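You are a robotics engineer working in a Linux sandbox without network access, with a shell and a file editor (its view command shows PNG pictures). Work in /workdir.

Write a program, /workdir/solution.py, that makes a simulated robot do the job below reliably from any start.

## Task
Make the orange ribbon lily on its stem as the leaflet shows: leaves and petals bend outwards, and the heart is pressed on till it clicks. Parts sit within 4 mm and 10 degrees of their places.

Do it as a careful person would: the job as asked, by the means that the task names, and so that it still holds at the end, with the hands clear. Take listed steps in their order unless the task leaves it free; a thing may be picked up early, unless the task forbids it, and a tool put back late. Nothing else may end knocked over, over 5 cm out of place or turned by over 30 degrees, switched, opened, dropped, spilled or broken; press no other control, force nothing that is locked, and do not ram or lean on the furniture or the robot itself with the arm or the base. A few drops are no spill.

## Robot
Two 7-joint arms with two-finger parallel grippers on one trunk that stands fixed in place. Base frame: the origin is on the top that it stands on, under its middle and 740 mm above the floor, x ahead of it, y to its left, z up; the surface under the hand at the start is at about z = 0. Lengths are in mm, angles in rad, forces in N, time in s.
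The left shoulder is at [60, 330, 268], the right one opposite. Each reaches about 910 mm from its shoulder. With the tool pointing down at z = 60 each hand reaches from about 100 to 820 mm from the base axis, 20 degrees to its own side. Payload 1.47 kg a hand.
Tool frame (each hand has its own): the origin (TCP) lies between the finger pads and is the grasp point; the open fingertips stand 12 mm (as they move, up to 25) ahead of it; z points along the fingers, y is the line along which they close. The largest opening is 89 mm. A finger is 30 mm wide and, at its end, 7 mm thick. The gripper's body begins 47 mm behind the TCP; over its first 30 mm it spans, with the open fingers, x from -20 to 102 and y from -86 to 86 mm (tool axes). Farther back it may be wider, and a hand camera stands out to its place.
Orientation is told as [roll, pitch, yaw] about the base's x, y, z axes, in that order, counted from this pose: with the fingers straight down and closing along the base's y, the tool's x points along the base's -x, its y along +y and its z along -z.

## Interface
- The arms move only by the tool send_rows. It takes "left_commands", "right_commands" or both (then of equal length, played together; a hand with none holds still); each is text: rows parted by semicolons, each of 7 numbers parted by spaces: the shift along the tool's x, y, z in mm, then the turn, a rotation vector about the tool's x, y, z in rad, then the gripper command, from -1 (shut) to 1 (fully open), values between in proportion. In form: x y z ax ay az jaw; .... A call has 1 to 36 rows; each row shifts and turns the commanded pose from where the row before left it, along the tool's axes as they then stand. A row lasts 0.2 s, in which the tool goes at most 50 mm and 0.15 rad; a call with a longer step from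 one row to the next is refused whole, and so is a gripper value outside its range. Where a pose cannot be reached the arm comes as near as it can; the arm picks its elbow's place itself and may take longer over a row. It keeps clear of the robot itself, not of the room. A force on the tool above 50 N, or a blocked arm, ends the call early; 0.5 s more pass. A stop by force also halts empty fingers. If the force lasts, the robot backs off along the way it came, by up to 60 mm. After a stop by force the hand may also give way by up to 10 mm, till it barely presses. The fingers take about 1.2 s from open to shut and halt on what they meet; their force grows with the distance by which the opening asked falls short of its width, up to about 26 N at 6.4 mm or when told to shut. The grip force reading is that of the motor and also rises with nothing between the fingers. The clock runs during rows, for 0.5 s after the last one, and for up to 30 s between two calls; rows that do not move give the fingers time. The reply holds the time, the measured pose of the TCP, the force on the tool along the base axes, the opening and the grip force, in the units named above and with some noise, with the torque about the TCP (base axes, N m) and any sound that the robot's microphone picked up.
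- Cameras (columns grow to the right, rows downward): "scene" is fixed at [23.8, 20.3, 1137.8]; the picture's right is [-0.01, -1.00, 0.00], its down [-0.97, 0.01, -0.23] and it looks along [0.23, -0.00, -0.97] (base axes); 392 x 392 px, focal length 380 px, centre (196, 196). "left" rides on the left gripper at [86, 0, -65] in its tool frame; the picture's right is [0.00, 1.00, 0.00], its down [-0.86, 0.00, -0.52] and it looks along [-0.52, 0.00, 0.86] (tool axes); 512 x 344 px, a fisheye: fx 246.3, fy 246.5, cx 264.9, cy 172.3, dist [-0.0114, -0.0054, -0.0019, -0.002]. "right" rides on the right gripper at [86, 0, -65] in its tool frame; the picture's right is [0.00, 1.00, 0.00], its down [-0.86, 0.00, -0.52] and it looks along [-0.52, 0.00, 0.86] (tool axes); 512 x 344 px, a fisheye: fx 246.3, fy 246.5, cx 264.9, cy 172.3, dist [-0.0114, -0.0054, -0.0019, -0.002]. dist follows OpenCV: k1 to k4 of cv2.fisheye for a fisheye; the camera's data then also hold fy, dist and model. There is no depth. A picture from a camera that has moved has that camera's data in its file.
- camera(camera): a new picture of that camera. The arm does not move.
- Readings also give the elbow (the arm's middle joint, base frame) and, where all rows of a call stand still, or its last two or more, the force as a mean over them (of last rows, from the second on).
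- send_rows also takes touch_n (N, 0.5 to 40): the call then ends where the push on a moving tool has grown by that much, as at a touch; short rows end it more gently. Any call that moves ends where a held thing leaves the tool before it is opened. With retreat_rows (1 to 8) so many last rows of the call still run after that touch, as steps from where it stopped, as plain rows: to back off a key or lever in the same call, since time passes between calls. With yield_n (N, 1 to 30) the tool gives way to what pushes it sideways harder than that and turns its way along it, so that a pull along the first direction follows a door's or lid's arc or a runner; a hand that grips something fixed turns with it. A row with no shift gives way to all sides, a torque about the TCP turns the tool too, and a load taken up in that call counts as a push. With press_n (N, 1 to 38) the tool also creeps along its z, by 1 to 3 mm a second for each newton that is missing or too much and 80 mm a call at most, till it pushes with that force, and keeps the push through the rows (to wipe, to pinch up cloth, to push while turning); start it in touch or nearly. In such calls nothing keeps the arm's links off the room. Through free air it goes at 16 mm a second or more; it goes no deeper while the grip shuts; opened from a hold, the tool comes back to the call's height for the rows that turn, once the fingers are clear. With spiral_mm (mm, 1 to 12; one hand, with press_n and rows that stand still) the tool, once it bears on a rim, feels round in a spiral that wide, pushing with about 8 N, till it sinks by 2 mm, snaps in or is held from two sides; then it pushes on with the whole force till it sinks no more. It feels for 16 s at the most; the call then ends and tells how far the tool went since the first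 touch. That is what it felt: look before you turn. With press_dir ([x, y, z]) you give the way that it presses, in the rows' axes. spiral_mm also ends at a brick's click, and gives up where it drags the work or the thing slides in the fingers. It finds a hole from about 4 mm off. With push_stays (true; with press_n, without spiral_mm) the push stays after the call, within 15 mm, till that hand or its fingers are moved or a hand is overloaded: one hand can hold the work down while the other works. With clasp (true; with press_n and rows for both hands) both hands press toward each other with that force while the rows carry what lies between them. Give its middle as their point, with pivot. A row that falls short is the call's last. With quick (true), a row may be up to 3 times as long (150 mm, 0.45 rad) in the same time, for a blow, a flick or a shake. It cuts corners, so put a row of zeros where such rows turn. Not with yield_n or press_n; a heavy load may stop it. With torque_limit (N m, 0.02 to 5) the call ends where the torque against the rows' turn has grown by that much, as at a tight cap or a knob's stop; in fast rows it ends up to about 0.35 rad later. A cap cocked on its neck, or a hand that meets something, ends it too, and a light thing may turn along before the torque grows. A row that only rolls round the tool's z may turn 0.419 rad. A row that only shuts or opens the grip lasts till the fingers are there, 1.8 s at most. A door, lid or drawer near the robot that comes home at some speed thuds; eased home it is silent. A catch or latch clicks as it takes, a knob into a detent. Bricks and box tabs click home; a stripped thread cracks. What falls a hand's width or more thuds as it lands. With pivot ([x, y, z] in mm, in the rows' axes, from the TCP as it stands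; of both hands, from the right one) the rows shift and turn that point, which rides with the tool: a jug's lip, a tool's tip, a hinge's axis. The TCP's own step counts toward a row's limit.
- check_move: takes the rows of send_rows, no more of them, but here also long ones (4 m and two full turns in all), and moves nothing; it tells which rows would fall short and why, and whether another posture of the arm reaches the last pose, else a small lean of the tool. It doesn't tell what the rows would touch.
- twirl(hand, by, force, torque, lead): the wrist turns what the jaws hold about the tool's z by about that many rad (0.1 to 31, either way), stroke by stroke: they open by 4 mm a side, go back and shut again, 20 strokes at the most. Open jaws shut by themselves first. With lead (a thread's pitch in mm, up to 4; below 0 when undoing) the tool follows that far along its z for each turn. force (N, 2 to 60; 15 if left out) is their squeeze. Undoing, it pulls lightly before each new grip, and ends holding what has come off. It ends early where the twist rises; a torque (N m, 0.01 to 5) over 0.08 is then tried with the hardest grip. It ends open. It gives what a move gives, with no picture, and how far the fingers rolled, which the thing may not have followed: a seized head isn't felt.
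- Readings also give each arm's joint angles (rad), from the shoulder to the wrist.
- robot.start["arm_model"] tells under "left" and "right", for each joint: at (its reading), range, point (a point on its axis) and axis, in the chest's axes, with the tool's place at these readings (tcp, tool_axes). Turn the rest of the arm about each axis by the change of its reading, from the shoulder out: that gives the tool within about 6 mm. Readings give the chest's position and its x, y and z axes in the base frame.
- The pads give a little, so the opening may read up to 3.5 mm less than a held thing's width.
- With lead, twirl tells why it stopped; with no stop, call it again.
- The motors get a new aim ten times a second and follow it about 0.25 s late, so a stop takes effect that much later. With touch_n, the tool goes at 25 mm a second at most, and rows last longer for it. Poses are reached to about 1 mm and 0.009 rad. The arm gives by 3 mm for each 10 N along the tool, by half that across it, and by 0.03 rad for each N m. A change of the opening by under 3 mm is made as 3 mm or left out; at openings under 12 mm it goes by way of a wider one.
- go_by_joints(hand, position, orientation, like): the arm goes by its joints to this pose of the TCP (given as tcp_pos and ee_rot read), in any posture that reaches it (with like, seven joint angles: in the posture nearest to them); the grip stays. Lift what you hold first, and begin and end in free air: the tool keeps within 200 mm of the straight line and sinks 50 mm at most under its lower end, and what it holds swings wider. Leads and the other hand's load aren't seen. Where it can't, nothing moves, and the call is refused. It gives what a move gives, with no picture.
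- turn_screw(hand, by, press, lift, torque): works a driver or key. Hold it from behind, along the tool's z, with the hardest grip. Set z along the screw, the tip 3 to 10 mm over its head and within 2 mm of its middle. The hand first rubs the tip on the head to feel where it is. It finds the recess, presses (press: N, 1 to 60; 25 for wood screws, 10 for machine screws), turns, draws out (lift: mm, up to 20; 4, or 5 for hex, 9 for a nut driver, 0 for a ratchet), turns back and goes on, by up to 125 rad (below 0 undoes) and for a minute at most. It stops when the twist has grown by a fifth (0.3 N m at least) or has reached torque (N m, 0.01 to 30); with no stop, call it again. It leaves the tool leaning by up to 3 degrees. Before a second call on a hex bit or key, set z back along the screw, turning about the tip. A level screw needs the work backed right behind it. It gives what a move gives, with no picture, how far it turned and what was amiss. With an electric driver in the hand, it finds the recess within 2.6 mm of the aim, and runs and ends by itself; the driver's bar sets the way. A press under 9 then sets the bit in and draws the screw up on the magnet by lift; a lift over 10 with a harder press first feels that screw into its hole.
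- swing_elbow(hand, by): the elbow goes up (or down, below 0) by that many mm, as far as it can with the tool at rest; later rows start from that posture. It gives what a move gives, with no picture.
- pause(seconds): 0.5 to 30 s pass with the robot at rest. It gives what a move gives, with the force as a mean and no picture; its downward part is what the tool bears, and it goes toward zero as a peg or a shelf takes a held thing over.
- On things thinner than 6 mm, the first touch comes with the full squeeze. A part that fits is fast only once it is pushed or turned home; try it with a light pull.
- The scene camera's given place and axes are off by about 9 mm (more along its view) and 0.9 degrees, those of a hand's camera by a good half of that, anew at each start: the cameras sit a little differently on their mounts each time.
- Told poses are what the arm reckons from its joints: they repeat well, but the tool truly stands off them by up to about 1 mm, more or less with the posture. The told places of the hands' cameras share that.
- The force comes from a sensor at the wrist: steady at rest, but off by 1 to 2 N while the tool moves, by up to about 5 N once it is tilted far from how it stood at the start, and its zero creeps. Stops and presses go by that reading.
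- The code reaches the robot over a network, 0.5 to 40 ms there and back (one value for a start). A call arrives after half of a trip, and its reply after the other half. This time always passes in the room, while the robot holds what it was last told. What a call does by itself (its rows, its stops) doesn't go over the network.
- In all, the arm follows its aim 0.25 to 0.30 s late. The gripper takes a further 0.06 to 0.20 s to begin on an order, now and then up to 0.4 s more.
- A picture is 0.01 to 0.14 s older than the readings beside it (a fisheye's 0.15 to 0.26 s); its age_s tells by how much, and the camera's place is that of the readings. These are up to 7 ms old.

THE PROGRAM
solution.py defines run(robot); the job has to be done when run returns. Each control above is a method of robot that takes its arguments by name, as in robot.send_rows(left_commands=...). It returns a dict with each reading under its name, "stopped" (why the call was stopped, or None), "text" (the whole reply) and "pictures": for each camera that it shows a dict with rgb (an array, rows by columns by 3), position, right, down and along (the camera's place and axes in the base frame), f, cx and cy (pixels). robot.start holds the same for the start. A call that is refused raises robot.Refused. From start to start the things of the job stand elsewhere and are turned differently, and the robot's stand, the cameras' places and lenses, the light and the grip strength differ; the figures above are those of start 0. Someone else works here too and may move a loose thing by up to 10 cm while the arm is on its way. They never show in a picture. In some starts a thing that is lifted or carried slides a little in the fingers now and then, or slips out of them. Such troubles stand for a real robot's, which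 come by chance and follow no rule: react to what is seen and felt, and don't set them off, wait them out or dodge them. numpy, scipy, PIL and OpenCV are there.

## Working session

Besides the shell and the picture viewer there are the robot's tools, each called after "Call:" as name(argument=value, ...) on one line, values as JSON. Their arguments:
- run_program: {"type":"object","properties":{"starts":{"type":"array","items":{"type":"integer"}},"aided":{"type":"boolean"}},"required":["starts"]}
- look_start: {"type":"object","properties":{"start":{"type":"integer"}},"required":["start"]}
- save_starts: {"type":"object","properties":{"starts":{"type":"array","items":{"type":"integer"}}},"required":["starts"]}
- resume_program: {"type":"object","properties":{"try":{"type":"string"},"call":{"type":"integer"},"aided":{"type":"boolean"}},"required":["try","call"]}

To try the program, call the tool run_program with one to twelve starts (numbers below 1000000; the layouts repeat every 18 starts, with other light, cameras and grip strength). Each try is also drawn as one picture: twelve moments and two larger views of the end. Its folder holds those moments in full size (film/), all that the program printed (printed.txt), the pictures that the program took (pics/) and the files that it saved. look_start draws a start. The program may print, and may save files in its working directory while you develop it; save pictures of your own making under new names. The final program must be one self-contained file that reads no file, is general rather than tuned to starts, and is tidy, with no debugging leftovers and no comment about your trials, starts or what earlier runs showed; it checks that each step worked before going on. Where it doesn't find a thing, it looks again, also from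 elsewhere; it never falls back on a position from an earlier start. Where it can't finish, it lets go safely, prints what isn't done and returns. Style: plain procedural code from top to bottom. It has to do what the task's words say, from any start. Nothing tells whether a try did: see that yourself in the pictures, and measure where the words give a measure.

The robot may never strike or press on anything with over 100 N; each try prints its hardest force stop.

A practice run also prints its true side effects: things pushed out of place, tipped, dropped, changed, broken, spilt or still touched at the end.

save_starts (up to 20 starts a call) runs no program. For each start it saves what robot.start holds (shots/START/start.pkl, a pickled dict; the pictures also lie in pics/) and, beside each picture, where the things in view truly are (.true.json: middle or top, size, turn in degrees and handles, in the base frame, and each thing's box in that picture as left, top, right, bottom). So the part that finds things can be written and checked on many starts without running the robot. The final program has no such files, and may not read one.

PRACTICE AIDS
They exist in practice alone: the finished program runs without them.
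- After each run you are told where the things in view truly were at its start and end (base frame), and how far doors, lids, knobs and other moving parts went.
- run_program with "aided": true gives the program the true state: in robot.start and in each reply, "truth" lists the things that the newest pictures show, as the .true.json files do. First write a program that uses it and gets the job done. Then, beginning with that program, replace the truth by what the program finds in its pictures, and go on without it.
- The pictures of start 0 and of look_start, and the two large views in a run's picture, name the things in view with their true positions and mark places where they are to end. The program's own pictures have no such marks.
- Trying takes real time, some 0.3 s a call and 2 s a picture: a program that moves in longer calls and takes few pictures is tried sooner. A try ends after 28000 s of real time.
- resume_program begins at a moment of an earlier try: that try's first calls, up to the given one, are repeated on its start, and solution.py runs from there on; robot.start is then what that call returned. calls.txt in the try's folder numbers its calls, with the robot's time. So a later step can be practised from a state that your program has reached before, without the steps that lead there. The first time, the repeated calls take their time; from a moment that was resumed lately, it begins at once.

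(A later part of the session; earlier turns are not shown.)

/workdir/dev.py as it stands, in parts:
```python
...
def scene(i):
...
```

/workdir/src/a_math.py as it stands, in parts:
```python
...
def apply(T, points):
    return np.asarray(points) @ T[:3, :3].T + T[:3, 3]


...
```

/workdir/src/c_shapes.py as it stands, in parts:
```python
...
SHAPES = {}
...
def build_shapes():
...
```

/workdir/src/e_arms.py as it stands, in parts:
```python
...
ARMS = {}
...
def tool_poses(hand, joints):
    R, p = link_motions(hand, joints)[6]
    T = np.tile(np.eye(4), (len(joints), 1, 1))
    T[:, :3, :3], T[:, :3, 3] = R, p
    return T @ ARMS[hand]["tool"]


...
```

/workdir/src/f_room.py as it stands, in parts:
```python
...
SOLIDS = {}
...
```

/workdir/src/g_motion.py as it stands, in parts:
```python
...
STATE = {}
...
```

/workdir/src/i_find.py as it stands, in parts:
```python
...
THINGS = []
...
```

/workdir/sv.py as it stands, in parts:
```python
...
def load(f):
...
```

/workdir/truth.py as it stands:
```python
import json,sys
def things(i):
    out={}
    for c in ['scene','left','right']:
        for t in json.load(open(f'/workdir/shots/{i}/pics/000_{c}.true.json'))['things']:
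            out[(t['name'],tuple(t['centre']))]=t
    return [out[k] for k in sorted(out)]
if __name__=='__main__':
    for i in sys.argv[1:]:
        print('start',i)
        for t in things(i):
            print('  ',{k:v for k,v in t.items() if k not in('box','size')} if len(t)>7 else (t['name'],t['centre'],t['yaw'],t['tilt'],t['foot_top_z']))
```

```bash
cd /workdir; cat > lg.sh <<'EOF'
# lg.sh run start [from to]
f=runs/$(printf %03d $1)_start$2/log.txt
grep -v -e 'heap' -e 'no way' -e REFUSED -e 'no path' -e '^ *\[' -e '^ \[' $f | awk -v a=${3:-0} -v b=${4:-99999} '$1>=a && $1<=b' | sed -e 's/  */ /g' -e 's/np.float64//g' -e 's/np.True_/T/g' -e 's/np.False_/F/g' | cut -c1-${5:-230}
EOF
for s in 0 1 2 3 6 7; do echo == $s; sh lg.sh 13 $s | grep -e PART -e SLIPP -e STOPPED -e 'laid' -e follow -e sliding -e 'no room' | cut -c1-110; done
```

```text
== 0
 76 177 PART long leaf [ 501.34 -247.67 3.81] 0
 180 295 PART long leaf [ 377.39 -170.46 40.83] slot 0
 254 353 PART short leaf [ 301.58 -429.11 3.82] 0
 388 507 STOPPED send_rows stopped in row 6 (left hand): the force on the tool changed by as much as was asked
 388 507 laid down [ 51.46 139.89 34.21]
 390 508 PART short leaf [ 367.21 -228.49 24.62] slot 0
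 459 568 PART short leaf [ 51.46 139.89 34.21] 5
 578 690 laid down [ 531.53 -260.32 27.69]
 580 691 PART short leaf [ 531.53 -260.32 27.69] 10
 676 787 PART large ring [186.21 358.89 20.64] 0
 775 872 PART small ring [127.03 0.31 6.67] 0
 878 971 PART wide petal [140.48 474.73 2.06] 0
 913 1010 STOPPED go_by_joints stopped (left hand): the held thing left the tool; the commanded pose is now th
 913 1010 SLIPPED OUT wide petal [386.01 186.05 134.3 ]
 916 1013 PART wide petal [177.42 200.99 6.66] 0
 1002 1088 PART wide petal [357.7 496.8 2. ] 0
 1050 1134 follow ((0.74), array([ 1.3 , -0.19, -0.83]), (0.6113762508269956))
 1073 1156 follow ((0.74), array([ 0.01, 0.26, -0.04]), (0.12314150741852267))
 1117 1197 PART wide petal [414.61 271.16 9.64] 0
 1217 1349 STOPPED send_rows stopped in row 5 (left hand): the held thing left the tool; the commanded pose is
 1217 1349 SLIPPED OUT wide petal [346.2 -38.93 421.58]
== 1
 76 172 PART long leaf [ 293.98 -159.02 3.12] 0
 214 340 laid down [409.56 460.22 48.32]
 216 341 PART long leaf [ 427.64 -271.9 41.26] slot 0
 356 479 PART long leaf [409.56 460.22 48.32] 5
 485 591 PART short leaf [ 382.95 -531.77 3.84] 0
 586 694 PART short leaf [ 417.63 -330. 24.86] slot 0
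 651 745 PART large ring [348.22 138.46 20.69] 0
 746 825 PART small ring [258.02 332.82 21.93] 0
 895 1022 STOPPED send_rows stopped in row 5 (left hand): the force on the tool changed by as much as was aske
 895 1022 laid down [419.76 460.03 13.06]
 897 1023 PART small ring [419.76 460.03 13.06] 6
 986 1097 PART wide petal [110.57 138.1 1.59] 0
 1046 1164 follow ((0.62), array([ 1.09, -0.33, 0.24]), (1.2166411368093293))
 1075 1205 follow ((0.67), array([-0.6 , 0.25, 0.4 ]), (178.80608583937638))
 1109 1244 follow ((0.64), array([ 0.18, -0.27, -0.3 ]), (178.8503745010064))
 1141 1284 follow ((0.62), array([-0.01, 0.03, -0.18]), (3.1160635184009036))
 1166 1365 follow ((0.65), array([-0.16, 0.04, 0.33]), (178.7751943725608))
 1187 1379 laid down [142.32 159.89 9.31]
 1189 1380 PART wide petal [169.02 41.73 1.81] 0
 1266 1441 PART wide petal [293.52 419.87 1.68] 0
 1334 1495 PART wide petal [420.09 132.06 9.07] 0
 1396 1550 follow ((0.58), array([ 0.96, 0.27, -0.55]), (2.608319143563763))
 1433 1588 follow ((0.64), array([-0.14, -0.06, 0.07]), (2.5958545891329146))
 1461 1615 STOPPED go_by_joints stopped (right hand): the force on the tool passed its limit at 50 N (the read
 1480 1639 follow ((0.65), array([-0.07, 0.11, -0.13]), (0.3497253878009276))
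 1517 1680 follow ((0.65), array([0.05, 0.15, 0.01]), (1.6957373400342042))
 1552 1717 follow ((0.63), array([-0.03, -0.14, 0.21]), (1.8935044340209357))
 1563 1729 laid down [160.17 22.6 8.95]
== 2
 76 180 PART long leaf [ 183.42 -163.84 3.6 ] 0
 188 312 PART long leaf [ 400.48 -102.79 41.17] slot 0
 261 375 PART short leaf [ 388.31 -335.21 3.28] 0
 401 537 laid down [ 97.16 -113. 5.16]
 403 538 PART short leaf [ 393.03 -161.08 25.02] slot 0
 464 584 PART short leaf [ 97.16 -113. 5.16] 6
 587 721 laid down [ 99.77 -111.86 5.47]
 589 722 PART short leaf [ 99.77 -111.86 5.47] 12
 726 859 STOPPED send_rows stopped in row 4 (left hand): the force on the tool changed by as much as was asked
 726 859 laid down [175.25 76.31 37.84]
 728 860 PART short leaf [175.25 76.31 37.84] 17
 829 976 PART large ring [340.4 541.75 6.83] 0
 920 1057 PART small ring [233.6 381.8 20.74] 0
 1019 1137 PART wide petal [119.56 476.85 1.53] 0
 1083 1202 follow ((0.67), array([ 0.58, -0.72, 1.48]), (0.33412517650123397))
 1112 1235 follow ((0.66), array([ 0.67, 0.46, -0.68]), (0.10277285263110694))
 1145 1273 follow ((0.68), array([-0.71, -0.53, 0.58]), (179.65752889053488))
 1173 1302 follow ((0.68), array([0.05, 0.24, 0.15]), (179.48763284267824))
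 1197 1327 follow ((0.67), array([ 0.07, -0.06, -0.06]), (179.21484010654854))
 1205 1334 laid down [179.39 79.78 5.17]
== 3
 76 177 PART long leaf [ 279.04 -389.77 3.03] 0
 181 293 PART long leaf [ 426.37 -170.92 40.69] slot 0
 255 352 PART short leaf [485.7 -16.9 4.28] 0
 369 467 PART short leaf [ 416.09 -228.9 24.44] slot 0
 437 517 PART large ring [423.13 487.29 12.24] 0
 460 541 PART large ring [423.07 487.71 12.64] 1
 549 646 PART large ring [374.44 544.49 7.07] 0
 639 726 PART small ring [284.21 271.17 21.53] 0
 741 814 PART wide petal [230.68 5.25 2.25] 0
 791 868 follow ((0.75), array([ 0.1 , -0.03, 0.37]), (178.7614551926185))
 833 901 PART wide petal [261.34 464.56 8.45] 0
 899 970 follow ((0.75), array([ 0.34, -0.87, -1.06]), (0.5904996561323466))
 930 1002 follow ((0.75), array([-0.02, 0.15, 0.57]), (0.20002911030269419))
 953 1024 follow ((0.77), array([ 0.17, -0. , -0.14]), (0.25772427016128135))
 978 1050 follow ((0.74), array([-0.14, 0.12, -0.17]), (0.026847629366102074))
 1003 1075 follow ((0.75), array([ 0.12, -0.08, 0. ]), (0.2186932689927994))
 1013 1083 laid down [202.41 22.12 8.64]
== 6
 77 169 PART long leaf [ 492.02 -387.45 3.12] 0
 189 290 PART long leaf [ 426.26 -320.58 40.7 ] slot 0
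 256 344 PART short leaf [ 252.29 -494.53 2.93] 0
 381 500 laid down [117.07 -92.74 5.19]
 383 501 PART short leaf [ 415.87 -378.51 24.6 ] slot 0
 450 556 PART short leaf [117.07 -92.74 5.19] 6
 550 656 PART large ring [212.27 181.66 14.11] 0
 649 741 PART small ring [152.53 25.85 6.61] 0
 745 824 PART wide petal [169.8 272.3 2.05] 0
 836 920 PART wide petal [301.29 20.17 1.84] 0
 914 992 PART wide petal [478.28 192.42 8.89] 0
 986 1066 PART wide petal [473.39 359.04 1.65] 0
 1055 1122 PART wide petal [607.41 199.73 1.95] 0
 1071 1135 STOPPED go_by_joints stopped (left hand): the arm was blocked (hand on something outside); the comm
 1072 1137 STOPPED go_by_joints stopped (left hand): the arm was blocked (hand on something outside); the comm
 1073 1139 STOPPED go_by_joints stopped (left hand): the arm was blocked (hand on something outside); the comm
 1074 1140 STOPPED go_by_joints stopped (left hand): the arm was blocked (hand on something outside); the comm
 1075 1140 STOPPED go_by_joints stopped (left hand): the arm was blocked (hand on something outside); the comm
 1076 1141 STOPPED go_by_joints stopped (left hand): the arm was blocked; the commanded pose is now the measur
 1077 1141 STOPPED go_by_joints stopped (left hand): the force on the tool passed its limit at 50 N (the readi
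 1081 1146 STOPPED go_by_joints stopped (left hand): the force on the tool passed its limit at 50 N (the readi
 1112 1220 STOPPED go_by_joints stopped (right hand): the force on the tool passed its limit at 50 N (the read
 1113 1223 STOPPED go_by_joints stopped (right hand): the force on the tool passed its limit at 50 N (the read
 1114 1224 STOPPED go_by_joints stopped (right hand): the force on the tool passed its limit at 50 N (the read
 1115 1224 STOPPED go_by_joints stopped (right hand): the force on the tool passed its limit at 51 N (the read
 1147 1320 laid down [319.39 -85.62 247.71]
 1149 1323 PART wide petal [346.63 189.81 29.1 ] slot 0
 1220 1386 PART wide petal [319.39 -85.62 247.71] 6
== 7
 76 164 PART long leaf [ 190.47 -108.15 2.99] 0
 180 287 PART long leaf [ 420.69 -123.39 40.7 ] slot 0
 243 337 PART short leaf [ 420.22 -300.72 2.16] 0
 309 416 PART short leaf [ 411. -181.58 24.54] slot 0
 388 480 PART large ring [347.45 304.16 20.71] 0
 487 554 PART small ring [245.84 247.92 7.24] 0
 597 650 PART wide petal [169.01 239.45 1.92] 0
 708 800 PART wide petal [183.84 461.39 2.32] 0
 766 851 follow ((0.69), array([ 0.21, -0.44, -0.5 ]), (1.5721058995923927))
 792 875 follow ((0.7), array([ 0.07, -0.09, 0.08]), (1.6006973403130882))
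 816 898 follow ((0.68), array([-0.2 , -0.02, -0.04]), (0.03647309997867338))
 841 922 follow ((0.69), array([ 0.02, 0.18, -0.12]), (0.07958158360396382))
 872 958 follow ((0.69), array([ 0.27, -0.01, 0.04]), (0.09695638581957493))
 880 967 laid down [218.05 62.59 8.51]
 882 968 PART wide petal [317.42 514.02 8.9 ] 0
 929 1014 follow ((0.67), array([-0.18, -0.25, 0.27]), (0.06551952334538218))
 959 1044 follow ((0.68), array([ 0.08, 0.22, -0.21]), (2.915090028846635))
 992 1072 follow ((0.71), array([ 0.07, -0. , 0.05]), (2.778110197242661))
 1016 1095 follow ((0.69), array([-0.13, -0.04, -0.08]), (0.3109686094869682))
 1049 1125 follow ((0.69), array([ 0.1 , -0.11, 0.11]), (0.16266172173523297))
 1061 1134 laid down [202.19 202.13 8.64]
 1063 1135 PART wide petal [381.31 234.02 2.14] 0
 1132 1199 PART wide petal [461. 511.17 8.62] 0
 1186 1254 follow ((0.71), array([ 0.26, 0.53, -1.12]), (0.03687020585118748))
 1208 1277 follow ((0.7), array([-0.09, -0.2 , 0.14]), (0.381027879267091))
 1230 1297 follow ((0.7), array([ 0.23, 0.26, -0.3 ]), (0.20116714522848683))
 1252 1319 follow ((0.71), array([-0.24, -0.07, 0.21]), (0.16996978984350794))
 1275 1341 follow ((0.68), array([ 0.07, -0.06, -0.11]), (0.02979413496525931))
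 1287 1349 laid down [102.81 119.59 9.12]
 1289 1351 PART wide petal [362.01 397.84 28.76] slot 0
 1356 1402 PART wide petal [218.05 62.59 8.51] 6
 1469 1501 PART wide petal [202.19 202.13 8.64] 6
 1499 1531 STOPPED go_by_joints stopped (left hand): the force on the tool passed its limit at 50 N (the readi
 1500 1531 STOPPED go_by_joints stopped (left hand): the force on the tool passed its limit at 50 N (the readi
 1501 1534 STOPPED go_by_joints stopped (left hand): the force on the tool passed its limit at 50 N (the readi
 1502 1534 STOPPED go_by_joints stopped (left hand): the force on the tool passed its limit at 50 N (the readi
 1503 1535 STOPPED go_by_joints stopped (left hand): the force on the tool passed its limit at 50 N (the readi
 1504 1535 STOPPED go_by_joints stopped (left hand): the force on the tool passed its limit at 50 N (the readi
 1505 1535 STOPPED go_by_joints stopped (left hand): the force on the tool passed its limit at 52 N (the readi
 1506 1536 STOPPED go_by_joints stopped (left hand): the force on the tool passed its limit at 56 N (the readi
 1600 1614 PART wide petal [102.81 119.59 9.12] 6
 1689 1691 PART upright petal [ 158.8 -253.64 3.31] 0
```

```bash
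cd /workdir; sh lg.sh 13 2 1019 1115; echo; sh lg.sh 13 7 708 800
```

```text
 1019 1137 measure 0.65 0.5 [188. 160. 127. 563. 707. 902.] part [ 0.7 -0.16 1. ] 0.5 seat [ 0.2 0.05 -0.69] 0.0
 1019 1137 sits (T, T) [-0.19 0.51 1.68] [-0.08 0.4 -0.25]
 1019 1137 PART wide petal [119.56 476.85 1.53] 0
 1032 1153 refit wide petal 0.94 [0.39 0.86] [119.34 476.53 2.06]
 1032 1153 above 0.16
 1032 1157 plan ('left', True, (5.8), (30.5), array([-0.06, -0.03, -1. ]))
 1040 1163 still there wide petal 0.92 [184. 194.] [ 0.19 -0.03 -0.25]
 1045 1165 at grasp [-0.08 -0.16 -0.13] [-0.05 -0.01 0.05] 36.8 37.0
 1046 1166 gripped [-0.05 -0.04 0.04] 30.4 30.5 27.9
 1047 1167 holding left 30.4 2.5
 1059 1174 still there pot 0.3 [10. 28.] [ 0.21 -0.03 0.02]
 1083 1202 follow ((0.67), array([ 0.58, -0.72, 1.48]), (0.33412517650123397))
 1083 1203 holding left 30.4 2.9
 1091 1209 still there pot 0.31 [11. 30.] [ 0.32 -0.13 0.18]
 1112 1235 follow ((0.66), array([ 0.67, 0.46, -0.68]), (0.10277285263110694))
 1112 1236 holding left 30.4 3.0

 708 800 measure 0.84 0.8 [128. 141. 185. 174.] part [-0.17 0.36 1.89] 2.7 seat [0.34 0.28 0.48] 0.3
 708 800 sits (T, T) [-0.06 -0.51 1.41] [0.01 2.72 0.53]
 708 800 PART wide petal [183.84 461.39 2.32] 0
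 726 814 refit wide petal 0.9 [0.42 1.14] [184.1 461.67 2.18]
 726 814 above 0.08
 726 816 plan ('left', True, (5.6), (30.5), array([ 0.1 , -0.09, -0.99]))
 734 822 still there wide petal 0.94 [182. 189.] [-0.41 -0.13 -0.06]
 739 824 at grasp [0.07 0.26 0.11] [-0.13 0.04 0.17] 36.7 37.0
 740 825 gripped [-0.14 0.05 0.18] 30.0 30.5 23.8
 741 826 holding left 30.0 1.1
 749 832 still there pot 0.42 [24. 52.] [-0.11 -0.03 -0.04]
 766 851 follow ((0.69), array([ 0.21, -0.44, -0.5 ]), (1.5721058995923927))
 766 851 holding left 30.0 1.7
 775 858 still there pot 0.36 [20. 51.] [-0.18 0.16 -0.06]
 792 875 follow ((0.7), array([ 0.07, -0.09, 0.08]), (1.6006973403130882))
 792 875 holding left 30.0 2.5
 798 881 still there pot 0.24 [14. 53.] [-0.15 0.01 -0.08]
```

View /workdir/runs/013_start7/film.png

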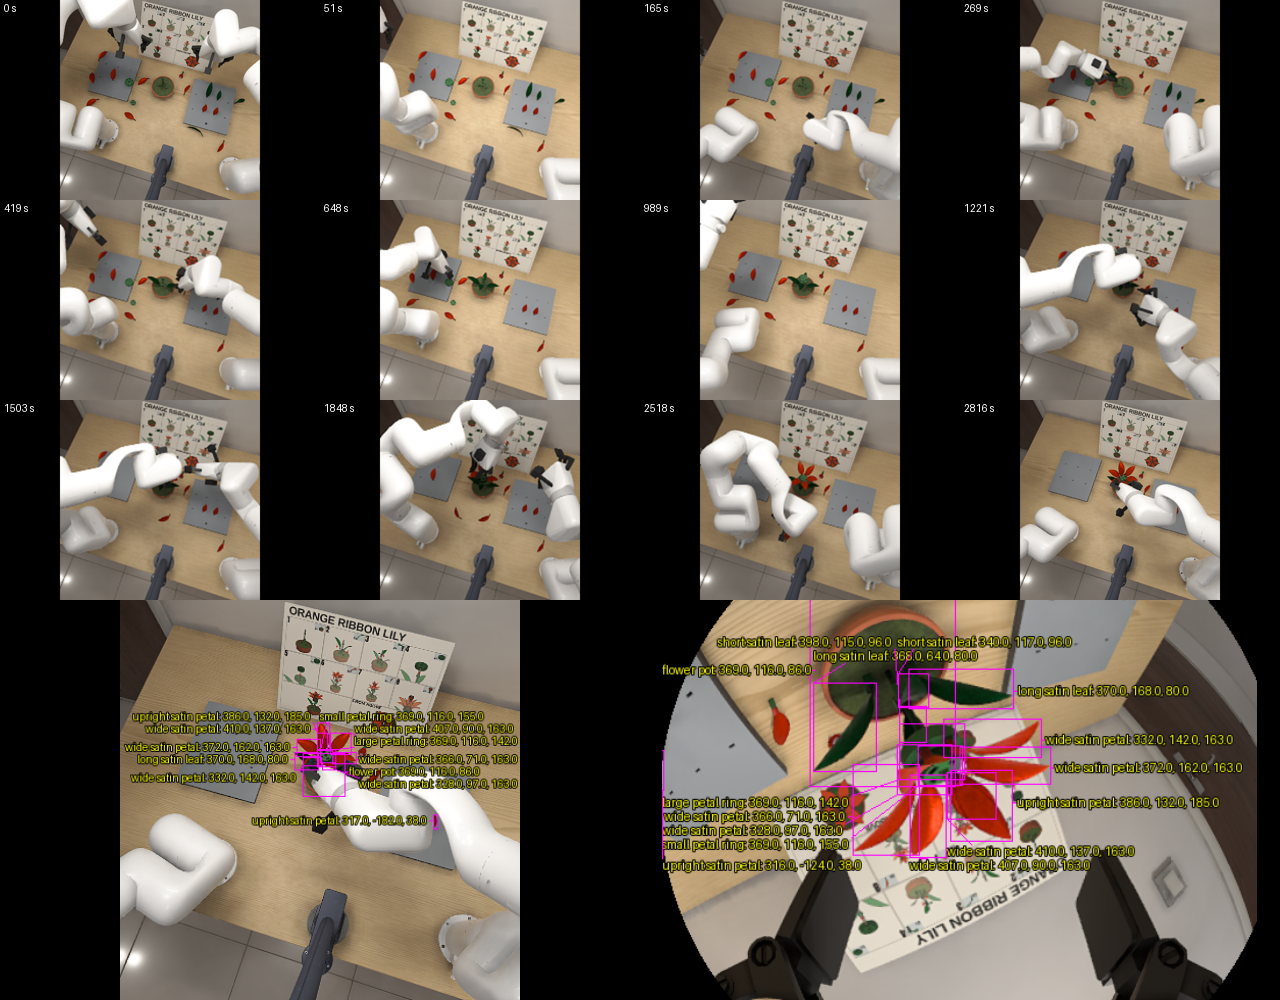

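```bash
cd /workdir; grep -v heap runs/013_start6/log.txt | awk '$1>=1055 && $1<=1082' | cut -c1-200 | head -24; sed -n '1066,1073p' runs/013_start6/calls.txt | cut -c1-330; echo; grep -v heap runs/013_start7/log.txt | awk '$1>=1469 && $1<=1500' | cut -c1-200;  sed -n '1494,1501p' runs/013_start7/calls.txt | cut -c1-330; ls runs/013_start6 runs/013_start6/film
```

```text
 1055  1122    measure 0.81 0.66 [188. 144. 138. 119.] part [0.79 0.65 1.98] 4.7 seat [0.6  0.47 0.25] 0.7
 1055  1122    sits (np.True_, np.True_) [-0.25  0.04  1.73] [ 0.87  4.26 -0.33]
 1055  1122 PART wide petal [607.41 199.73   1.95]  0
 1071  1135    STOPPED go_by_joints stopped (left hand): the arm was blocked (hand on something outside); the commanded pose is now the measured one
 1071  1136    no path left [ 0.1   0.72 -0.01  1.39  0.24  1.35  1.7 ] [0.06 0.78 0.04 1.29 0.21 1.39 1.75] (array([53.69, 52.62]), array([263.51, 263.3 ]))
 1072  1137    STOPPED go_by_joints stopped (left hand): the arm was blocked (hand on something outside); the commanded pose is now the measured one
 1072  1138    no path left [-0.35  0.92  0.7   1.3  -0.27  1.4   2.02] [-0.36  0.91  0.71  1.28 -0.27  1.4   2.02] (array([46.88, 52.63]), array([263.34, 263.27]))
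 1073  1139    STOPPED go_by_joints stopped (left hand): the arm was blocked (hand on something outside); the commanded pose is now the measured one
 1074  1140    STOPPED go_by_joints stopped (left hand): the arm was blocked (hand on something outside); the commanded pose is now the measured one
 1075  1140    STOPPED go_by_joints stopped (left hand): the arm was blocked (hand on something outside); the commanded pose is now the measured one
 1076  1141    STOPPED go_by_joints stopped (left hand): the arm was blocked; the commanded pose is now the measured one
 1077  1141    STOPPED go_by_joints stopped (left hand): the force on the tool passed its limit at 50 N (the readings are from after the stop); the commanded pose is now the me
 1077  1142    no path left [-0.33  0.73  0.39  1.23 -0.28  1.5   1.73] [ 0.55  0.93 -0.76  1.25  0.76  1.57  1.48] (array([105.58,  52.62]), array([262.98, 263.09]))
 1077  1142    no way left look_at [631.9  223.91  89.96] [-0.32 -0.21 -0.92]
 1080  1144    refit wide petal 0.91 [0.67 0.46] [607.72 200.24   1.85]
 1080  1144    above -0.19
 1080  1145    plan ('left', True, np.float64(10.3), np.float64(29.2), array([-0.14,  0.  , -0.99]))
 1081  1146    STOPPED go_by_joints stopped (left hand): the force on the tool passed its limit at 50 N (the readings are from after the stop); the commanded pose is now the me
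1066 1725.3 s send_rows
1067 1725.3 s check_move
1068 1727.5 s send_rows
1069 1727.5 s camera
1070 1730.2 s send_rows
1071 1731.3 s send_rows
1072 1732.5 s send_rows
1073 1733.7 s send_rows

 1469  1501    measure 0.93 0.76 [125. 171. 162. 145.] part [0.68 0.79 2.03] 3.8 seat [ 0.67  0.48 -0.01] 0.3
 1469  1501    sits (np.True_, np.True_) [-0.15 -0.21  2.05] [ 0.69  3.97 -0.2 ]
 1469  1501 PART wide petal [202.19 202.13   8.64]  6
 1490  1519    refit wide petal 0.79 [ 1.85 49.09] [201.3  201.12   2.98]
 1490  1519    above -0.23
 1490  1523    plan ('left', False, np.float64(12.5), np.float64(5.3), array([ 0., -0., -1.]))
 1495  1529    REFUSED go_by_joints it found no way there; nothing moved
 1499  1531    STOPPED go_by_joints stopped (left hand): the force on the tool passed its limit at 50 N (the readings are from after the stop); the commanded pose is now the me
 1500  1531    STOPPED go_by_joints stopped (left hand): the force on the tool passed its limit at 50 N (the readings are from after the stop); the commanded pose is now the me
 1500  1533    no path left [-1.24  0.57  1.15  1.23  2.5   0.26  1.22] [-0.7   0.58  1.97  2.77  2.35 -0.79  0.24] (array([118.22,  46.77]), array([262.97,  45.42]))
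1494 2343.6 s go_by_joints
1495 2344.9 s go_by_joints
1496 2347.0 s go_by_joints
1497 2348.4 s go_by_joints
1498 2350.7 s go_by_joints
1499 2352.2 s go_by_joints
1500 2354.6 s go_by_joints
1501 2356.1 s go_by_joints
runs/013_start6:
calls.txt
cp
film
film.png
log.txt
pics
printed.txt
shots
solution.py
swings.pkl

runs/013_start6/film:
00_0s.png
01_52s.png
02_107s.png
03_220s.png
04_338s.png
05_517s.png
06_793s.png
07_980s.png
08_1205s.png
09_1491s.png
10_1836s.png
11_2162s.png
```

```bash
cd /workdir; head -3 runs/013_start6/calls.txt; tail -2 runs/013_start6/calls.txt; wc -l runs/013_start6/calls.txt; grep -c go_by runs/013_start6/calls.txt; sed -n '1056,1090p' runs/013_start6/calls.txt | tr '\n' ';'; cat > sw.py <<'EOF'
from dev import *
def restore_run(r,s,upto):
    d=f'/workdir/runs/{r:03d}_start{s}'; f=[f for f in sorted(glob.glob(d+'/cp/*.pkl')) if int(f[-9:-4])<=upto][-1]
    st,reply,th,so,ar,n=pickle.load(open(f,'rb')); build_shapes()
    STATE.update(st); STATE.update({'reply':reply,'arm costs':{}}); THINGS[:]=[dict(t,shape=SHAPES[t['kind']]) for t in th]; SOLIDS.update(so); ARMS.update(ar)
    return d
if __name__=='__main__':
    d=restore_run(int(sys.argv[1]),int(sys.argv[2]),int(sys.argv[3]))
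    S=pickle.load(open(d+'/swings.pkl','rb'))
    for k,(h,a,b,c,o) in enumerate(S):
        if c is not None and np.abs(c-b).max()>.1: print(k,h,a,b,c,tool_poses(h,np.array([a,b,c]))[:,:3,3].round().tolist())
    for n,s in SOLIDS.items(): print(n,s[0][:3,3],s[0][:3,2],np.array(s[1]),np.array(s[2]))
EOF
python sw.py 13 6 1071
```

```text
1 4.0 s go_by_joints
2 5.2 s send_rows
3 7.2 s go_by_joints
1279 2162.1 s send_rows
1280 2162.2 s camera
1280 runs/013_start6/calls.txt
406
1056 1708.9 s go_by_joints;1057 1710.0 s go_by_joints;1058 1711.7 s go_by_joints;1059 1712.9 s go_by_joints;1060 1714.0 s check_move;1061 1715.9 s send_rows;1062 1716.0 s camera;1063 1718.6 s go_by_joints;1064 1722.0 s go_by_joints;1065 1724.1 s go_by_joints;1066 1725.3 s send_rows;1067 1725.3 s check_move;1068 1727.5 s send_rows;1069 1727.5 s camera;1070 1730.2 s send_rows;1071 1731.3 s send_rows;1072 1732.5 s send_rows;1073 1733.7 s send_rows;1074 1734.9 s send_rows;1075 1737.4 s send_rows;1076 1739.2 s send_rows;1077 1742.6 s go_by_joints;1078 1745.2 s go_by_joints;1079 1747.8 s go_by_joints;1080 1749.8 s send_rows;1081 1749.8 s check_move;1082 1749.8 s camera;1083 1753.2 s send_rows;1084 1754.6 s send_rows;1085 1775.8 s go_by_joints;1086 1777.1 s go_by_joints;1087 1779.0 s go_by_joints;1088 1794.5 s go_by_joints;1089 1796.1 s go_by_joints;1090 1797.7 s go_by_joints;40 left [ 1.43 -1.09 -1.33  2.78 -1.    0.45 -2.65] [ 0.33  0.05 -0.41  2.45  1.2   1.28  1.27] [ 0.44  0.05 -0.53  2.45  1.2   1.29  1.27] [[406.0, 138.0, 193.0], [434.0, 162.0, 168.0], [434.0, 162.0, 168.0]]
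46 left [ 0.27  0.31 -0.17  1.86  0.69  1.49  0.03] [-0.27 -0.04  0.39  2.27  0.52  1.53 -0.17] [-0.1  -0.04  0.22  2.28  0.51  1.52 -0.17] [[481.0, 132.0, 190.0], [340.0, 177.0, 191.0], [340.0, 179.0, 190.0]]
61 right [ 0.13 -0.03 -0.36  2.4   0.38  1.01 -0.37] [ 0.16 -0.08  0.02  2.43 -0.23  0.95 -0.72] [ 0.3  -0.08 -0.13  2.44 -0.24  0.95 -0.71] [[426.0, -351.0, 121.0], [425.0, -302.0, 125.0], [423.0, -304.0, 123.0]]
70 left [ 1.44 -0.75 -0.29  2.86  0.84  0.62 -0.2 ] [ 0.44  0.11 -0.12  1.9   0.23  0.8   0.73] [ 0.56  0.11 -0.24  1.9   0.25  0.81  0.72] [[116.0, -26.0, 240.0], [602.0, 121.0, 272.0], [601.0, 121.0, 271.0]]
91 right [ 0.3   0.16 -0.26  1.99  0.74  1.33 -1.04] [ 0.57  0.06  0.32  2.25  0.5   0.93 -0.31] [ 0.75  0.05  0.14  2.25  0.51  0.93 -0.32] [[504.0, -164.0, 215.0], [280.0, 60.0, 150.0], [277.0, 59.0, 150.0]]
96 left [-0.46 -0.89 -0.12  2.85 -0.5   0.59 -0.34] [-0.65 -1.47 -0.32  3.01 -1.87 -0.28 -1.35] [ 1.14 -1.26 -0.23  3.03  1.31 -1.54  2.  ] [[347.0, 543.0, 275.0], [325.0, 434.0, 436.0], [326.0, 434.0, 437.0]]
124 left [-0.25 -0.1   0.07  2.44 -0.83  0.35 -0.76] [-0.34  0.02  0.22  2.33 -0.12  1.   -0.12] [-0.22  0.02  0.1   2.33 -0.12  0.99 -0.12] [[550.0, 429.0, 193.0], [435.0, 394.0, 119.0], [435.0, 395.0, 118.0]]
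126 left [-0.32  0.13  0.25  2.22  0.58  1.65  0.52] [-0.34  0.01 -0.27  2.3   0.82  1.85 -0.11] [-0.61  0.01 -0.01  2.31  0.81  1.85 -0.12] [[350.0, 209.0, 181.0], [368.0, 317.0, 253.0], [368.0, 318.0, 253.0]]
139 right [-0.17 -0.21  0.73  2.51 -1.33  0.1  -1.48] [-0.3  -0.    0.27  2.39 -0.16  0.96 -0.45] [-0.41 -0.01  0.38  2.4  -0.16  0.96 -0.44] [[458.0, -38.0, 204.0], [426.0, -366.0, 109.0], [424.0, -368.0, 108.0]]
152 left [-0.33 -0.05 -1.24  2.05 -0.62 -1.13 -1.21] [ 0.26  0.05 -0.81  2.34 -1.16 -1.26 -1.44] [ 0.11  0.04 -0.65  2.35 -1.15 -1.25 -1.45] [[188.0, 843.0, 658.0], [555.0, 349.0, 426.0], [556.0, 347.0, 426.0]]
188 left [ 0.99 -0.2  -0.09  2.67 -0.1   1.07 -1.28] [-0.19 -0.01  1.23  2.67  1.07 -0.19 -1.26] [ 0.08 -0.01  0.95  2.68  1.06 -0.19 -1.25] [[222.0, 148.0, 90.0], [370.0, 13.0, 114.0], [371.0, 13.0, 115.0]]
219 left [-0.42 -0.26 -0.47  1.65  2.35  2.04 -2.31] [-0.26 -0.02  0.01  2.32  2.35  1.84 -2.44] [-0.11 -0.02 -0.14  2.31  2.34  1.84 -2.43] [[301.0, 447.0, 880.0], [570.0, 269.0, 523.0], [570.0, 270.0, 523.0]]
235 left [ 0.37 -0.08 -0.63  2.49 -0.79  0.33  2.24] [ 1.18  0.03 -1.41  2.7  -2.07 -0.67  2.28] [ 1.03  0.04 -1.27  2.71 -2.06 -0.67  2.27] [[528.0, 453.0, 160.0], [331.0, 209.0, 100.0], [331.0, 210.0, 98.0]]
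250 right [ 0.28 -0.96 -0.53  2.11 -0.45  1.88 -2.63] [ 0.63 -1.42  0.26  1.64 -1.07  1.65 -1.98] [ 1.18 -1.15  0.65  1.6  -1.63  2.2  -1.88] [[230.0, -522.0, 399.0], [-4.0, -498.0, 785.0], [-4.0, -500.0, 786.0]]
251 right [ 1.18 -1.15  0.65  1.6  -1.63  2.2  -1.88] [ 0.13 -1.58 -0.19  1.94 -2.36  0.55 -0.8 ] [-1.94 -0.52 -0.5   1.89 -0.74 -1.1  -0.52] [[-4.0, -500.0, 786.0], [-113.0, -524.0, 895.0], [-114.0, -525.0, 897.0]]
262 right [-0.02 -1.52 -0.23  2.75 -1.59 -1.16 -0.67] [ 0.24 -1.68 -0.7   2.53 -1.31 -1.05 -0.9 ] [-0.08 -1.35 -0.79  2.48 -1.17 -1.45 -0.73] [[103.0, -142.0, 579.0], [-19.0, -424.0, 721.0], [-19.0, -425.0, 724.0]]
267 right [ 0.12  0.44  0.42  1.44 -0.    1.94  0.3 ] [ 0.11 -0.09 -0.2   1.7   0.15  1.61  0.33] [-0.02 -0.1  -0.08  1.71  0.16  1.61  0.32] [[432.0, -124.0, 254.0], [489.0, -334.0, 382.0], [487.0, -334.0, 381.0]]
268 right [-0.02 -0.1  -0.08  1.71  0.16  1.61  0.32] [-0.36 -0.01 -0.21  2.59  0.97  1.57 -1.05] [-0.2  -0.02 -0.36  2.6   0.97  1.57 -1.05] [[487.0, -334.0, 381.0], [356.0, -277.0, 176.0], [354.0, -275.0, 178.0]]
277 right [ 0.88 -0.08  0.35  2.47 -0.33  0.91 -0.38] [ 0.95 -0.07  0.14  2.65 -0.81  0.41 -0.38] [ 0.79 -0.07  0.3   2.66 -0.8   0.4  -0.39] [[228.0, -10.0, 115.0], [265.0, 13.0, 87.0], [266.0, 12.0, 86.0]]
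280 right [ 1.14 -0.04 -0.02  2.6  -0.75  0.51 -2.57] [ 1.06 -0.02  0.36  2.33 -0.6   0.67 -0.87] [ 1.23 -0.02  0.19  2.33 -0.61  0.68 -0.87] [[269.0, 13.0, 87.0], [185.0, 134.0, 171.0], [185.0, 134.0, 170.0]]
295 left [ 0.6   0.34 -0.09  2.   -0.29  1.1  -1.82] [ 0.52 -0.09 -0.02  2.16 -0.37  1.22 -0.45] [ 0.65 -0.09 -0.15  2.16 -0.39  1.22 -0.44] [[482.0, 154.0, 94.0], [455.0, 199.0, 225.0], [456.0, 201.0, 223.0]]
299 right [ 0.04 -0.56  0.17  2.32 -0.23  1.57  0.22] [-0.33 -1.83 -1.15  2.4  -0.    1.88 -0.21] [-0.61 -1.15 -1.19  2.39  0.24  1.97 -0.82] [[336.0, -332.0, 310.0], [75.0, -477.0, 346.0], [75.0, -476.0, 346.0]]
304 right [ 0.62 -1.41 -0.28  2.78 -0.21  1.63  0.49] [ 0.48 -1.51  0.73  2.83 -0.28  1.34 -2.83] [ 0.72 -1.31  0.6   2.81 -0.51  1.45 -2.58] [[214.0, -295.0, 268.0], [242.0, -236.0, 345.0], [245.0, -237.0, 346.0]]
309 right [ 1.18 -0.82  0.02  2.61 -0.04  1.73 -2.24] [ 0.91 -1.29 -0.55  2.04 -0.69  2.22 -2.16] [ 0.7  -1.17 -0.58  2.07 -0.62  2.09 -2.33] [[126.0, -192.0, 250.0], [230.0, -520.0, 400.0], [230.0, -521.0, 399.0]]
310 left [ 0.71  0.15  0.29  1.83 -0.05  1.13  1.9 ] [ 0.32  0.05 -0.38  2.41  0.07  0.7  -1.68] [ 0.1   0.05 -0.17  2.4   0.05  0.69 -1.68] [[350.0, -108.0, 242.0], [477.0, 351.0, 97.0], [479.0, 353.0, 97.0]]
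325 left [ 0.31  0.14 -0.04  1.81  0.23  1.1   1.8 ] [-0.11  0.06 -0.18  1.76 -0.25  1.06  2.27] [ 0.06  0.07 -0.36  1.76 -0.23  1.05  2.26] [[568.0, 145.0, 262.0], [585.0, 528.0, 334.0], [585.0, 528.0, 333.0]]
330 left [-0.17 -0.25  0.13  2.89 -0.38  0.47 -0.25] [0.06 0.78 0.04 1.29 0.21 1.39 1.75] [ 0.1   0.72 -0.01  1.39  0.24  1.35  1.7 ] [[353.0, 365.0, 58.0], [632.0, 224.0, 90.0], [617.0, 226.0, 89.0]]
332 left [-0.35  0.92  0.7   1.3  -0.27  1.4   2.02] [ 0.56  0.33 -0.84  1.09  0.82  1.14  1.55] [-0.31  0.89  0.64  1.3  -0.23  1.4   2.  ] [[624.0, 222.0, 82.0], [723.0, 269.0, 575.0], [623.0, 222.0, 81.0]]
333 left [-0.31  0.89  0.64  1.3  -0.23  1.4   2.  ] [ 0.1   0.62 -0.07  1.19  0.27  1.27  1.79] [-0.29  0.88  0.59  1.31 -0.2   1.39  1.99] [[623.0, 222.0, 81.0], [712.0, 242.0, 230.0], [623.0, 223.0, 81.0]]
334 left [-0.29  0.88  0.59  1.31 -0.2   1.39  1.99] [-0.12  0.77  0.32  1.25 -0.    1.34  1.9 ] [-0.24  0.85  0.52  1.31 -0.15  1.38  1.97] [[623.0, 223.0, 81.0], [663.0, 233.0, 126.0], [624.0, 224.0, 80.0]]
335 left [-0.24  0.85  0.52  1.31 -0.15  1.38  1.97] [-0.37  0.54  0.05  1.04 -0.42  1.7   1.35] [-0.27  0.8   0.52  1.39 -0.15  1.36  1.94] [[624.0, 224.0, 80.0], [578.0, 615.0, 332.0], [610.0, 234.0, 83.0]]
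336 left [-0.27  0.8   0.52  1.39 -0.15  1.36  1.94] [-0.3   0.7   0.29  1.17 -0.29  1.54  1.66] [-0.33  0.73  0.39  1.23 -0.28  1.5   1.73] [[610.0, 234.0, 83.0], [645.0, 433.0, 184.0], [639.0, 389.0, 148.0]]
337 left [-0.43  0.58  0.62  1.8  -0.12  0.89  1.5 ] [-0.4   0.78  0.53  1.52 -0.17  0.74  0.27] [-0.41  0.67  0.56  1.68 -0.14  0.81  0.91] [[613.0, 225.0, 90.0], [728.0, 283.0, 87.0], [670.0, 250.0, 89.0]]
352 right [-1.52  0.5   0.54  1.89 -2.49  0.57  2.25] [-1.13  0.7   1.29  1.4  -1.88  1.22  1.92] [-1.15  0.64  1.17  1.44 -1.85  1.14  1.96] [[395.0, -938.0, 196.0], [712.0, -671.0, 445.0], [698.0, -701.0, 433.0]]
353 right [-1.15  0.64  1.17  1.44 -1.85  1.14  1.96] [-0.26  0.14  0.67  1.44 -1.65  1.42  1.82] [-1.1   0.56  1.09  1.47 -1.81  1.12  1.96] [[698.0, -701.0, 433.0], [659.0, -360.0, 635.0], [699.0, -680.0, 447.0]]
354 right [-1.1   0.56  1.09  1.47 -1.81  1.12  1.96] [-0.71  0.39  0.92  1.44 -1.75  1.28  1.89] [-1.03  0.49  1.02  1.49 -1.8   1.13  1.96] [[699.0, -680.0, 447.0], [722.0, -517.0, 520.0], [698.0, -662.0, 459.0]]
355 right [-1.03  0.49  1.02  1.49 -1.8   1.13  1.96] [-0.93  0.51  1.05  1.44 -1.8   1.21  1.92] [-1.02  0.46  1.    1.5  -1.78  1.1   1.97] [[698.0, -662.0, 459.0], [721.0, -608.0, 471.0], [701.0, -649.0, 462.0]]
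356 right [-1.02  0.46  1.    1.5  -1.78  1.1   1.97] [-0.59 -0.71  0.41  1.94 -2.33 -0.18  2.21] [-0.56 -0.71  0.38  1.98 -2.14 -0.17  2.  ] [[701.0, -649.0, 462.0], [504.0, -250.0, 656.0], [505.0, -250.0, 657.0]]
363 right [ 0.15 -1.83  0.53  2.67 -2.68 -1.07  2.44] [ 0.08 -1.85  0.64  2.73 -2.67 -0.97  2.22] [ 0.21 -1.74  0.72  2.72 -2.81 -0.91  2.42] [[150.0, -165.0, 329.0], [188.0, -175.0, 315.0], [190.0, -177.0, 314.0]]
364 right [ 0.21 -1.74  0.72  2.72 -2.81 -0.91  2.42] [ 0.   -1.88  0.74  2.79 -2.66 -0.88  2.  ] [ 0.13 -1.75  0.83  2.77 -2.83 -0.82  2.24] [[190.0, -177.0, 314.0], [224.0, -196.0, 302.0], [225.0, -199.0, 303.0]]
386 left [ 0.88  0.01 -0.09  1.61 -0.5   2.3   0.27] [ 0.57 -0.07 -0.09  2.44 -0.02  1.01 -0.03] [ 0.69 -0.07 -0.21  2.44 -0.03  1.01 -0.03] [[338.0, 208.0, 423.0], [366.0, 174.0, 117.0], [367.0, 175.0, 116.0]]
423 left [-0.32 -0.59 -0.13  2.33  0.1   1.47 -2.01] [-1.33  0.02  0.75  1.77 -0.22  1.67  2.57] [-0.98  0.02  0.39  1.77 -0.21  1.66  2.57] [[332.0, 432.0, 309.0], [370.0, 600.0, 310.0], [370.0, 600.0, 308.0]]
439 right [-0.32 -0.6  -0.14  2.33  0.1   1.48 -2.01] [-1.33  0.02  0.75  1.77 -0.22  1.67  2.57] [-0.98  0.03  0.39  1.76 -0.21  1.67  2.56] [[329.0, -432.0, 309.0], [370.0, -600.0, 310.0], [370.0, -602.0, 309.0]]
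table [0. 0. 0.] [0. 0. 1.] [-2000 -2000  -100] [2000 2000    0]
stand [0. 0. 0.] [0. 0. 1.] [-100    0    0] [  0   0 110]
pole [0. 0. 0.] [0. 0. 1.] [-150  -35    0] [  15   35 1200]
camera [ -41.4 -729.2  808.1] [0. 0. 1.] [-90 -90 -40] [ 90  90 100]
left flange [ 60. 330.   0.] [0. 0. 1.] [0 0 0] [ 0  0 14]
left foot [ 60. 330.   0.] [0. 0. 1.] [0 0 0] [  0   0 150]
right flange [  60. -330.    0.] [0. 0. 1.] [0 0 0] [ 0  0 14]
right foot [  60. -330.    0.] [0. 0. 1.] [0 0 0] [  0   0 150]
wall [0. 0. 0.] [0. 0. 1.] [  875. -2000.  -100.] [2000 2000 2000]
leaflet [588.05 -76.41 118.22] [-0.87  0.    0.5 ] [-300.   -197.18 -250.  ] [194.76 196.21   3.  ]
flower [ 335.09 -131.77    0.28] [0. 0. 1.] [0 0 0] [  0   0 200]
mixed rack [ 353.83 -349.61    0.  ] [ 0. -0.  1.] [-128. -115.  -14.] [128. 115.  14.]
wide rack [354.33 189.43   0.  ] [-0. -0.  1.] [-128. -115.  -14.] [128. 115.  14.]
clutter 9 [0. 0. 0.] [0. 0. 1.] [ 158.   -850.93  -55.  ] [ 323.53 -708.51  115.08]
```

```bash
cd /workdir; cat > sw2.py <<'EOF'
from sw import *
d=restore_run(int(sys.argv[1]),int(sys.argv[2]),int(sys.argv[3]))
S=pickle.load(open(d+'/swings.pkl','rb'))
n=0
for k,(h,a,b,c,o) in enumerate(S):
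    if c is not None and np.linalg.norm(np.diff(tool_poses(h,np.array([b,c]))[:,:3,3],axis=0))>6 and n<3:
        n+=1; print(k,h,a,b,c,tool_poses(h,np.array([a,b,c]))[:,:3,3].round().tolist(),tool_poses(h,c[None])[0,:3,:3].round(2).tolist())
for n,s in SOLIDS.items():
    if n in('wall','leaflet','camera') or 'clutter' in n: print(n,s[0][:3,3],s[0][:3,2],np.array(s[1]),np.array(s[2]))
EOF
python sw2.py 13 7 1499; python sw2.py 13 1 1460; cat > t6.py <<'EOF'
from dev import *
for i in range(int(sys.argv[1]),18,2):
    V=scene(i); b,lo,hi,_=SOLIDS['leaflet']
    print(i,'wall',SOLIDS['wall'][1][0],'top',apply(b,[(hi[0],lo[1],0),(hi[0],hi[1],0)]).round().tolist(),b[:3,2],'cam',SOLIDS['camera'][0][:3,3])
EOF
export OMP_NUM_THREADS=1 OPENBLAS_NUM_THREADS=1; (python t6.py 0 > o1 2>&1 &) ; python t6.py 1 > o2 2>&1; sleep 4; cat o1 o2 | sort -n
```

```text
501 left [-1.29  0.61  1.03  0.95  2.57  0.45  1.32] [-1.07  0.6   1.37  1.61  2.49  0.    0.93] [-1.23  0.59  1.11  1.13  2.55  0.34  1.23] [[632.0, 789.0, 739.0], [750.0, 301.0, 408.0], [718.0, 685.0, 650.0]] [[0.41, 0.3, 0.86], [-0.84, 0.49, 0.22], [-0.36, -0.82, 0.45]]
502 left [-1.23  0.59  1.11  1.13  2.55  0.34  1.23] [-1.18  0.6   1.2   1.28  2.53  0.23  1.12] [-1.24  0.57  1.15  1.23  2.5   0.26  1.22] [[718.0, 685.0, 650.0], [768.0, 563.0, 570.0], [739.0, 636.0, 602.0]] [[0.29, 0.21, 0.93], [-0.85, 0.51, 0.15], [-0.44, -0.84, 0.32]]
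503 left [-1.24  0.57  1.15  1.23  2.5   0.26  1.22] [-0.94  0.1   1.26  1.88  0.74 -0.35  0.06] [-1.26  0.53  1.18  1.28  2.28  0.22  1.19] [[739.0, 636.0, 602.0], [711.0, 251.0, 545.0], [737.0, 617.0, 594.0]] [[0.24, 0.12, 0.96], [-0.7, 0.71, 0.08], [-0.67, -0.7, 0.26]]
camera [ -16.5   -2.8 1105.4] [0. 0. 1.] [-90 -90 -40] [ 90  90 100]
wall [0. 0. 0.] [0. 0. 1.] [  885. -2000.  -100.] [2000 2000 2000]
leaflet [589.67  80.94 101.4 ] [-0.87  0.    0.5 ] [-300.   -168.79 -250.  ] [203.37 220.52   3.  ]
clutter 75 [0. 0. 0.] [0. 0. 1.] [  34.13 -715.68  -55.  ] [ 323.8  -511.23  119.19]
clutter 42 [0. 0. 0.] [0. 0. 1.] [ -57.41 -629.13  -55.  ] [ 172.98 -482.4    66.9 ]
clutter 22 [0. 0. 0.] [0. 0. 1.] [ 408.73 -878.41  -55.  ] [ 564.16 -649.3   211.98]
508 right [-1.13  0.75  1.26  0.67  0.33  1.16 -0.76] [-0.8   0.75  1.2   1.08  0.2   1.38 -0.88] [-1.06  0.73  1.23  0.76  0.32  1.21 -0.8 ] [[676.0, -573.0, 674.0], [683.0, -238.0, 446.0], [701.0, -500.0, 625.0]] [[0.35, 0.62, 0.71], [0.03, -0.76, 0.65], [0.94, -0.2, -0.28]]
camera [ -84.2    6.2 1091.6] [0. 0. 1.] [-90 -90 -40] [ 90  90 100]
wall [0. 0. 0.] [0. 0. 1.] [  875. -2000.  -100.] [2000 2000 2000]
leaflet [577.8  -41.55 112.35] [-0.87  0.01  0.5 ] [-300.   -186.92 -250.  ] [195.93 213.04   3.  ]
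clutter 36 [0. 0. 0.] [0. 0. 1.] [ 129.18 -812.01  -55.  ] [ 323.52 -655.65  112.75]
clutter 20 [0. 0. 0.] [0. 0. 1.] [ -23.71 -841.36  -55.  ] [ 181.2  -639.72   66.03]
0 wall 685.0 top [[636.0, -152.0, 288.0], [632.0, 253.0, 288.0]] [-0.87 -0.01  0.5 ] cam [  23.8   20.3 1137.8]
1 wall 875.0 top [[673.0, -232.0, 282.0], [678.0, 170.0, 282.0]] [-0.87  0.01  0.5 ] cam [ -84.2    6.2 1091.6]
2 wall 735.0 top [[680.0, -97.0, 276.0], [682.0, 307.0, 276.0]] [-0.87  0.01  0.5 ] cam [103.2 863.3 712.1]
3 wall 725.0 top [[682.0, -143.0, 280.0], [681.0, 285.0, 280.0]] [-0.87 -0.    0.5 ] cam [  46.5 -184.9 1089. ]
4 wall 735.0 top [[682.0, 56.0, 260.0], [672.0, 449.0, 260.0]] [-0.87 -0.02  0.5 ] cam [-370.4 1179.2  920.1]
5 wall 735.0 top [[689.0, -61.0, 272.0], [689.0, 344.0, 272.0]] [-0.87  0.    0.5 ] cam [  4.9 769.2 797.9]
6 wall 875.0 top [[683.0, -273.0, 282.0], [683.0, 119.0, 282.0]] [-0.87  0.    0.5 ] cam [ -41.4 -729.2  808.1]
7 wall 895.0 top [[691.0, -74.0, 278.0], [693.0, 303.0, 278.0]] [-0.87  0.    0.5 ] cam [ -16.5   -2.8 1105.4]
8 wall 735.0 top [[682.0, -128.0, 280.0], [682.0, 256.0, 280.0]] [-0.87  0.    0.5 ] cam [-93.6  10.2 775.2]
9 wall 725.0 top [[690.0, -75.0, 276.0], [679.0, 328.0, 276.0]] [-0.87 -0.02  0.5 ] cam [ -47.6  116.1 1111.7]
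10 wall 735.0 top [[664.0, -187.0, 278.0], [682.0, 209.0, 278.0]] [-0.86  0.04  0.5 ] cam [  43.7 -167.4 1118.9]
11 wall 725.0 top [[680.0, -92.0, 277.0], [680.0, 330.0, 277.0]] [-0.87  0.    0.5 ] cam [  7.5 872.5 732.2]
12 wall 735.0 top [[690.0, -42.0, 267.0], [661.0, 379.0, 267.0]] [-0.86 -0.06  0.5 ] cam [  18.1  -68.3 1117.3]
13 wall 895.0 top [[676.0, -273.0, 277.0], [688.0, 124.0, 277.0]] [-0.87  0.03  0.5 ] cam [  -8.2 -195.4 1130.5]
14 wall 735.0 top [[690.0, -174.0, 273.0], [691.0, 218.0, 273.0]] [-0.87  0.    0.5 ] cam [-83.4  -0.2 784.1]
15 wall 895.0 top [[678.0, -132.0, 273.0], [681.0, 265.0, 273.0]] [-0.87  0.01  0.5 ] cam [ -49.3  222.9 1095.4]
16 wall 875.0 top [[644.0, -183.0, 287.0], [646.0, 210.0, 287.0]] [-0.87  0.    0.5 ] cam [  -3.3  -99.6 1126.6]
17 wall 735.0 top [[683.0, -177.0, 274.0], [693.0, 211.0, 274.0]] [-0.87  0.02  0.5 ] cam [ 45.9 846.1 655.8]
```

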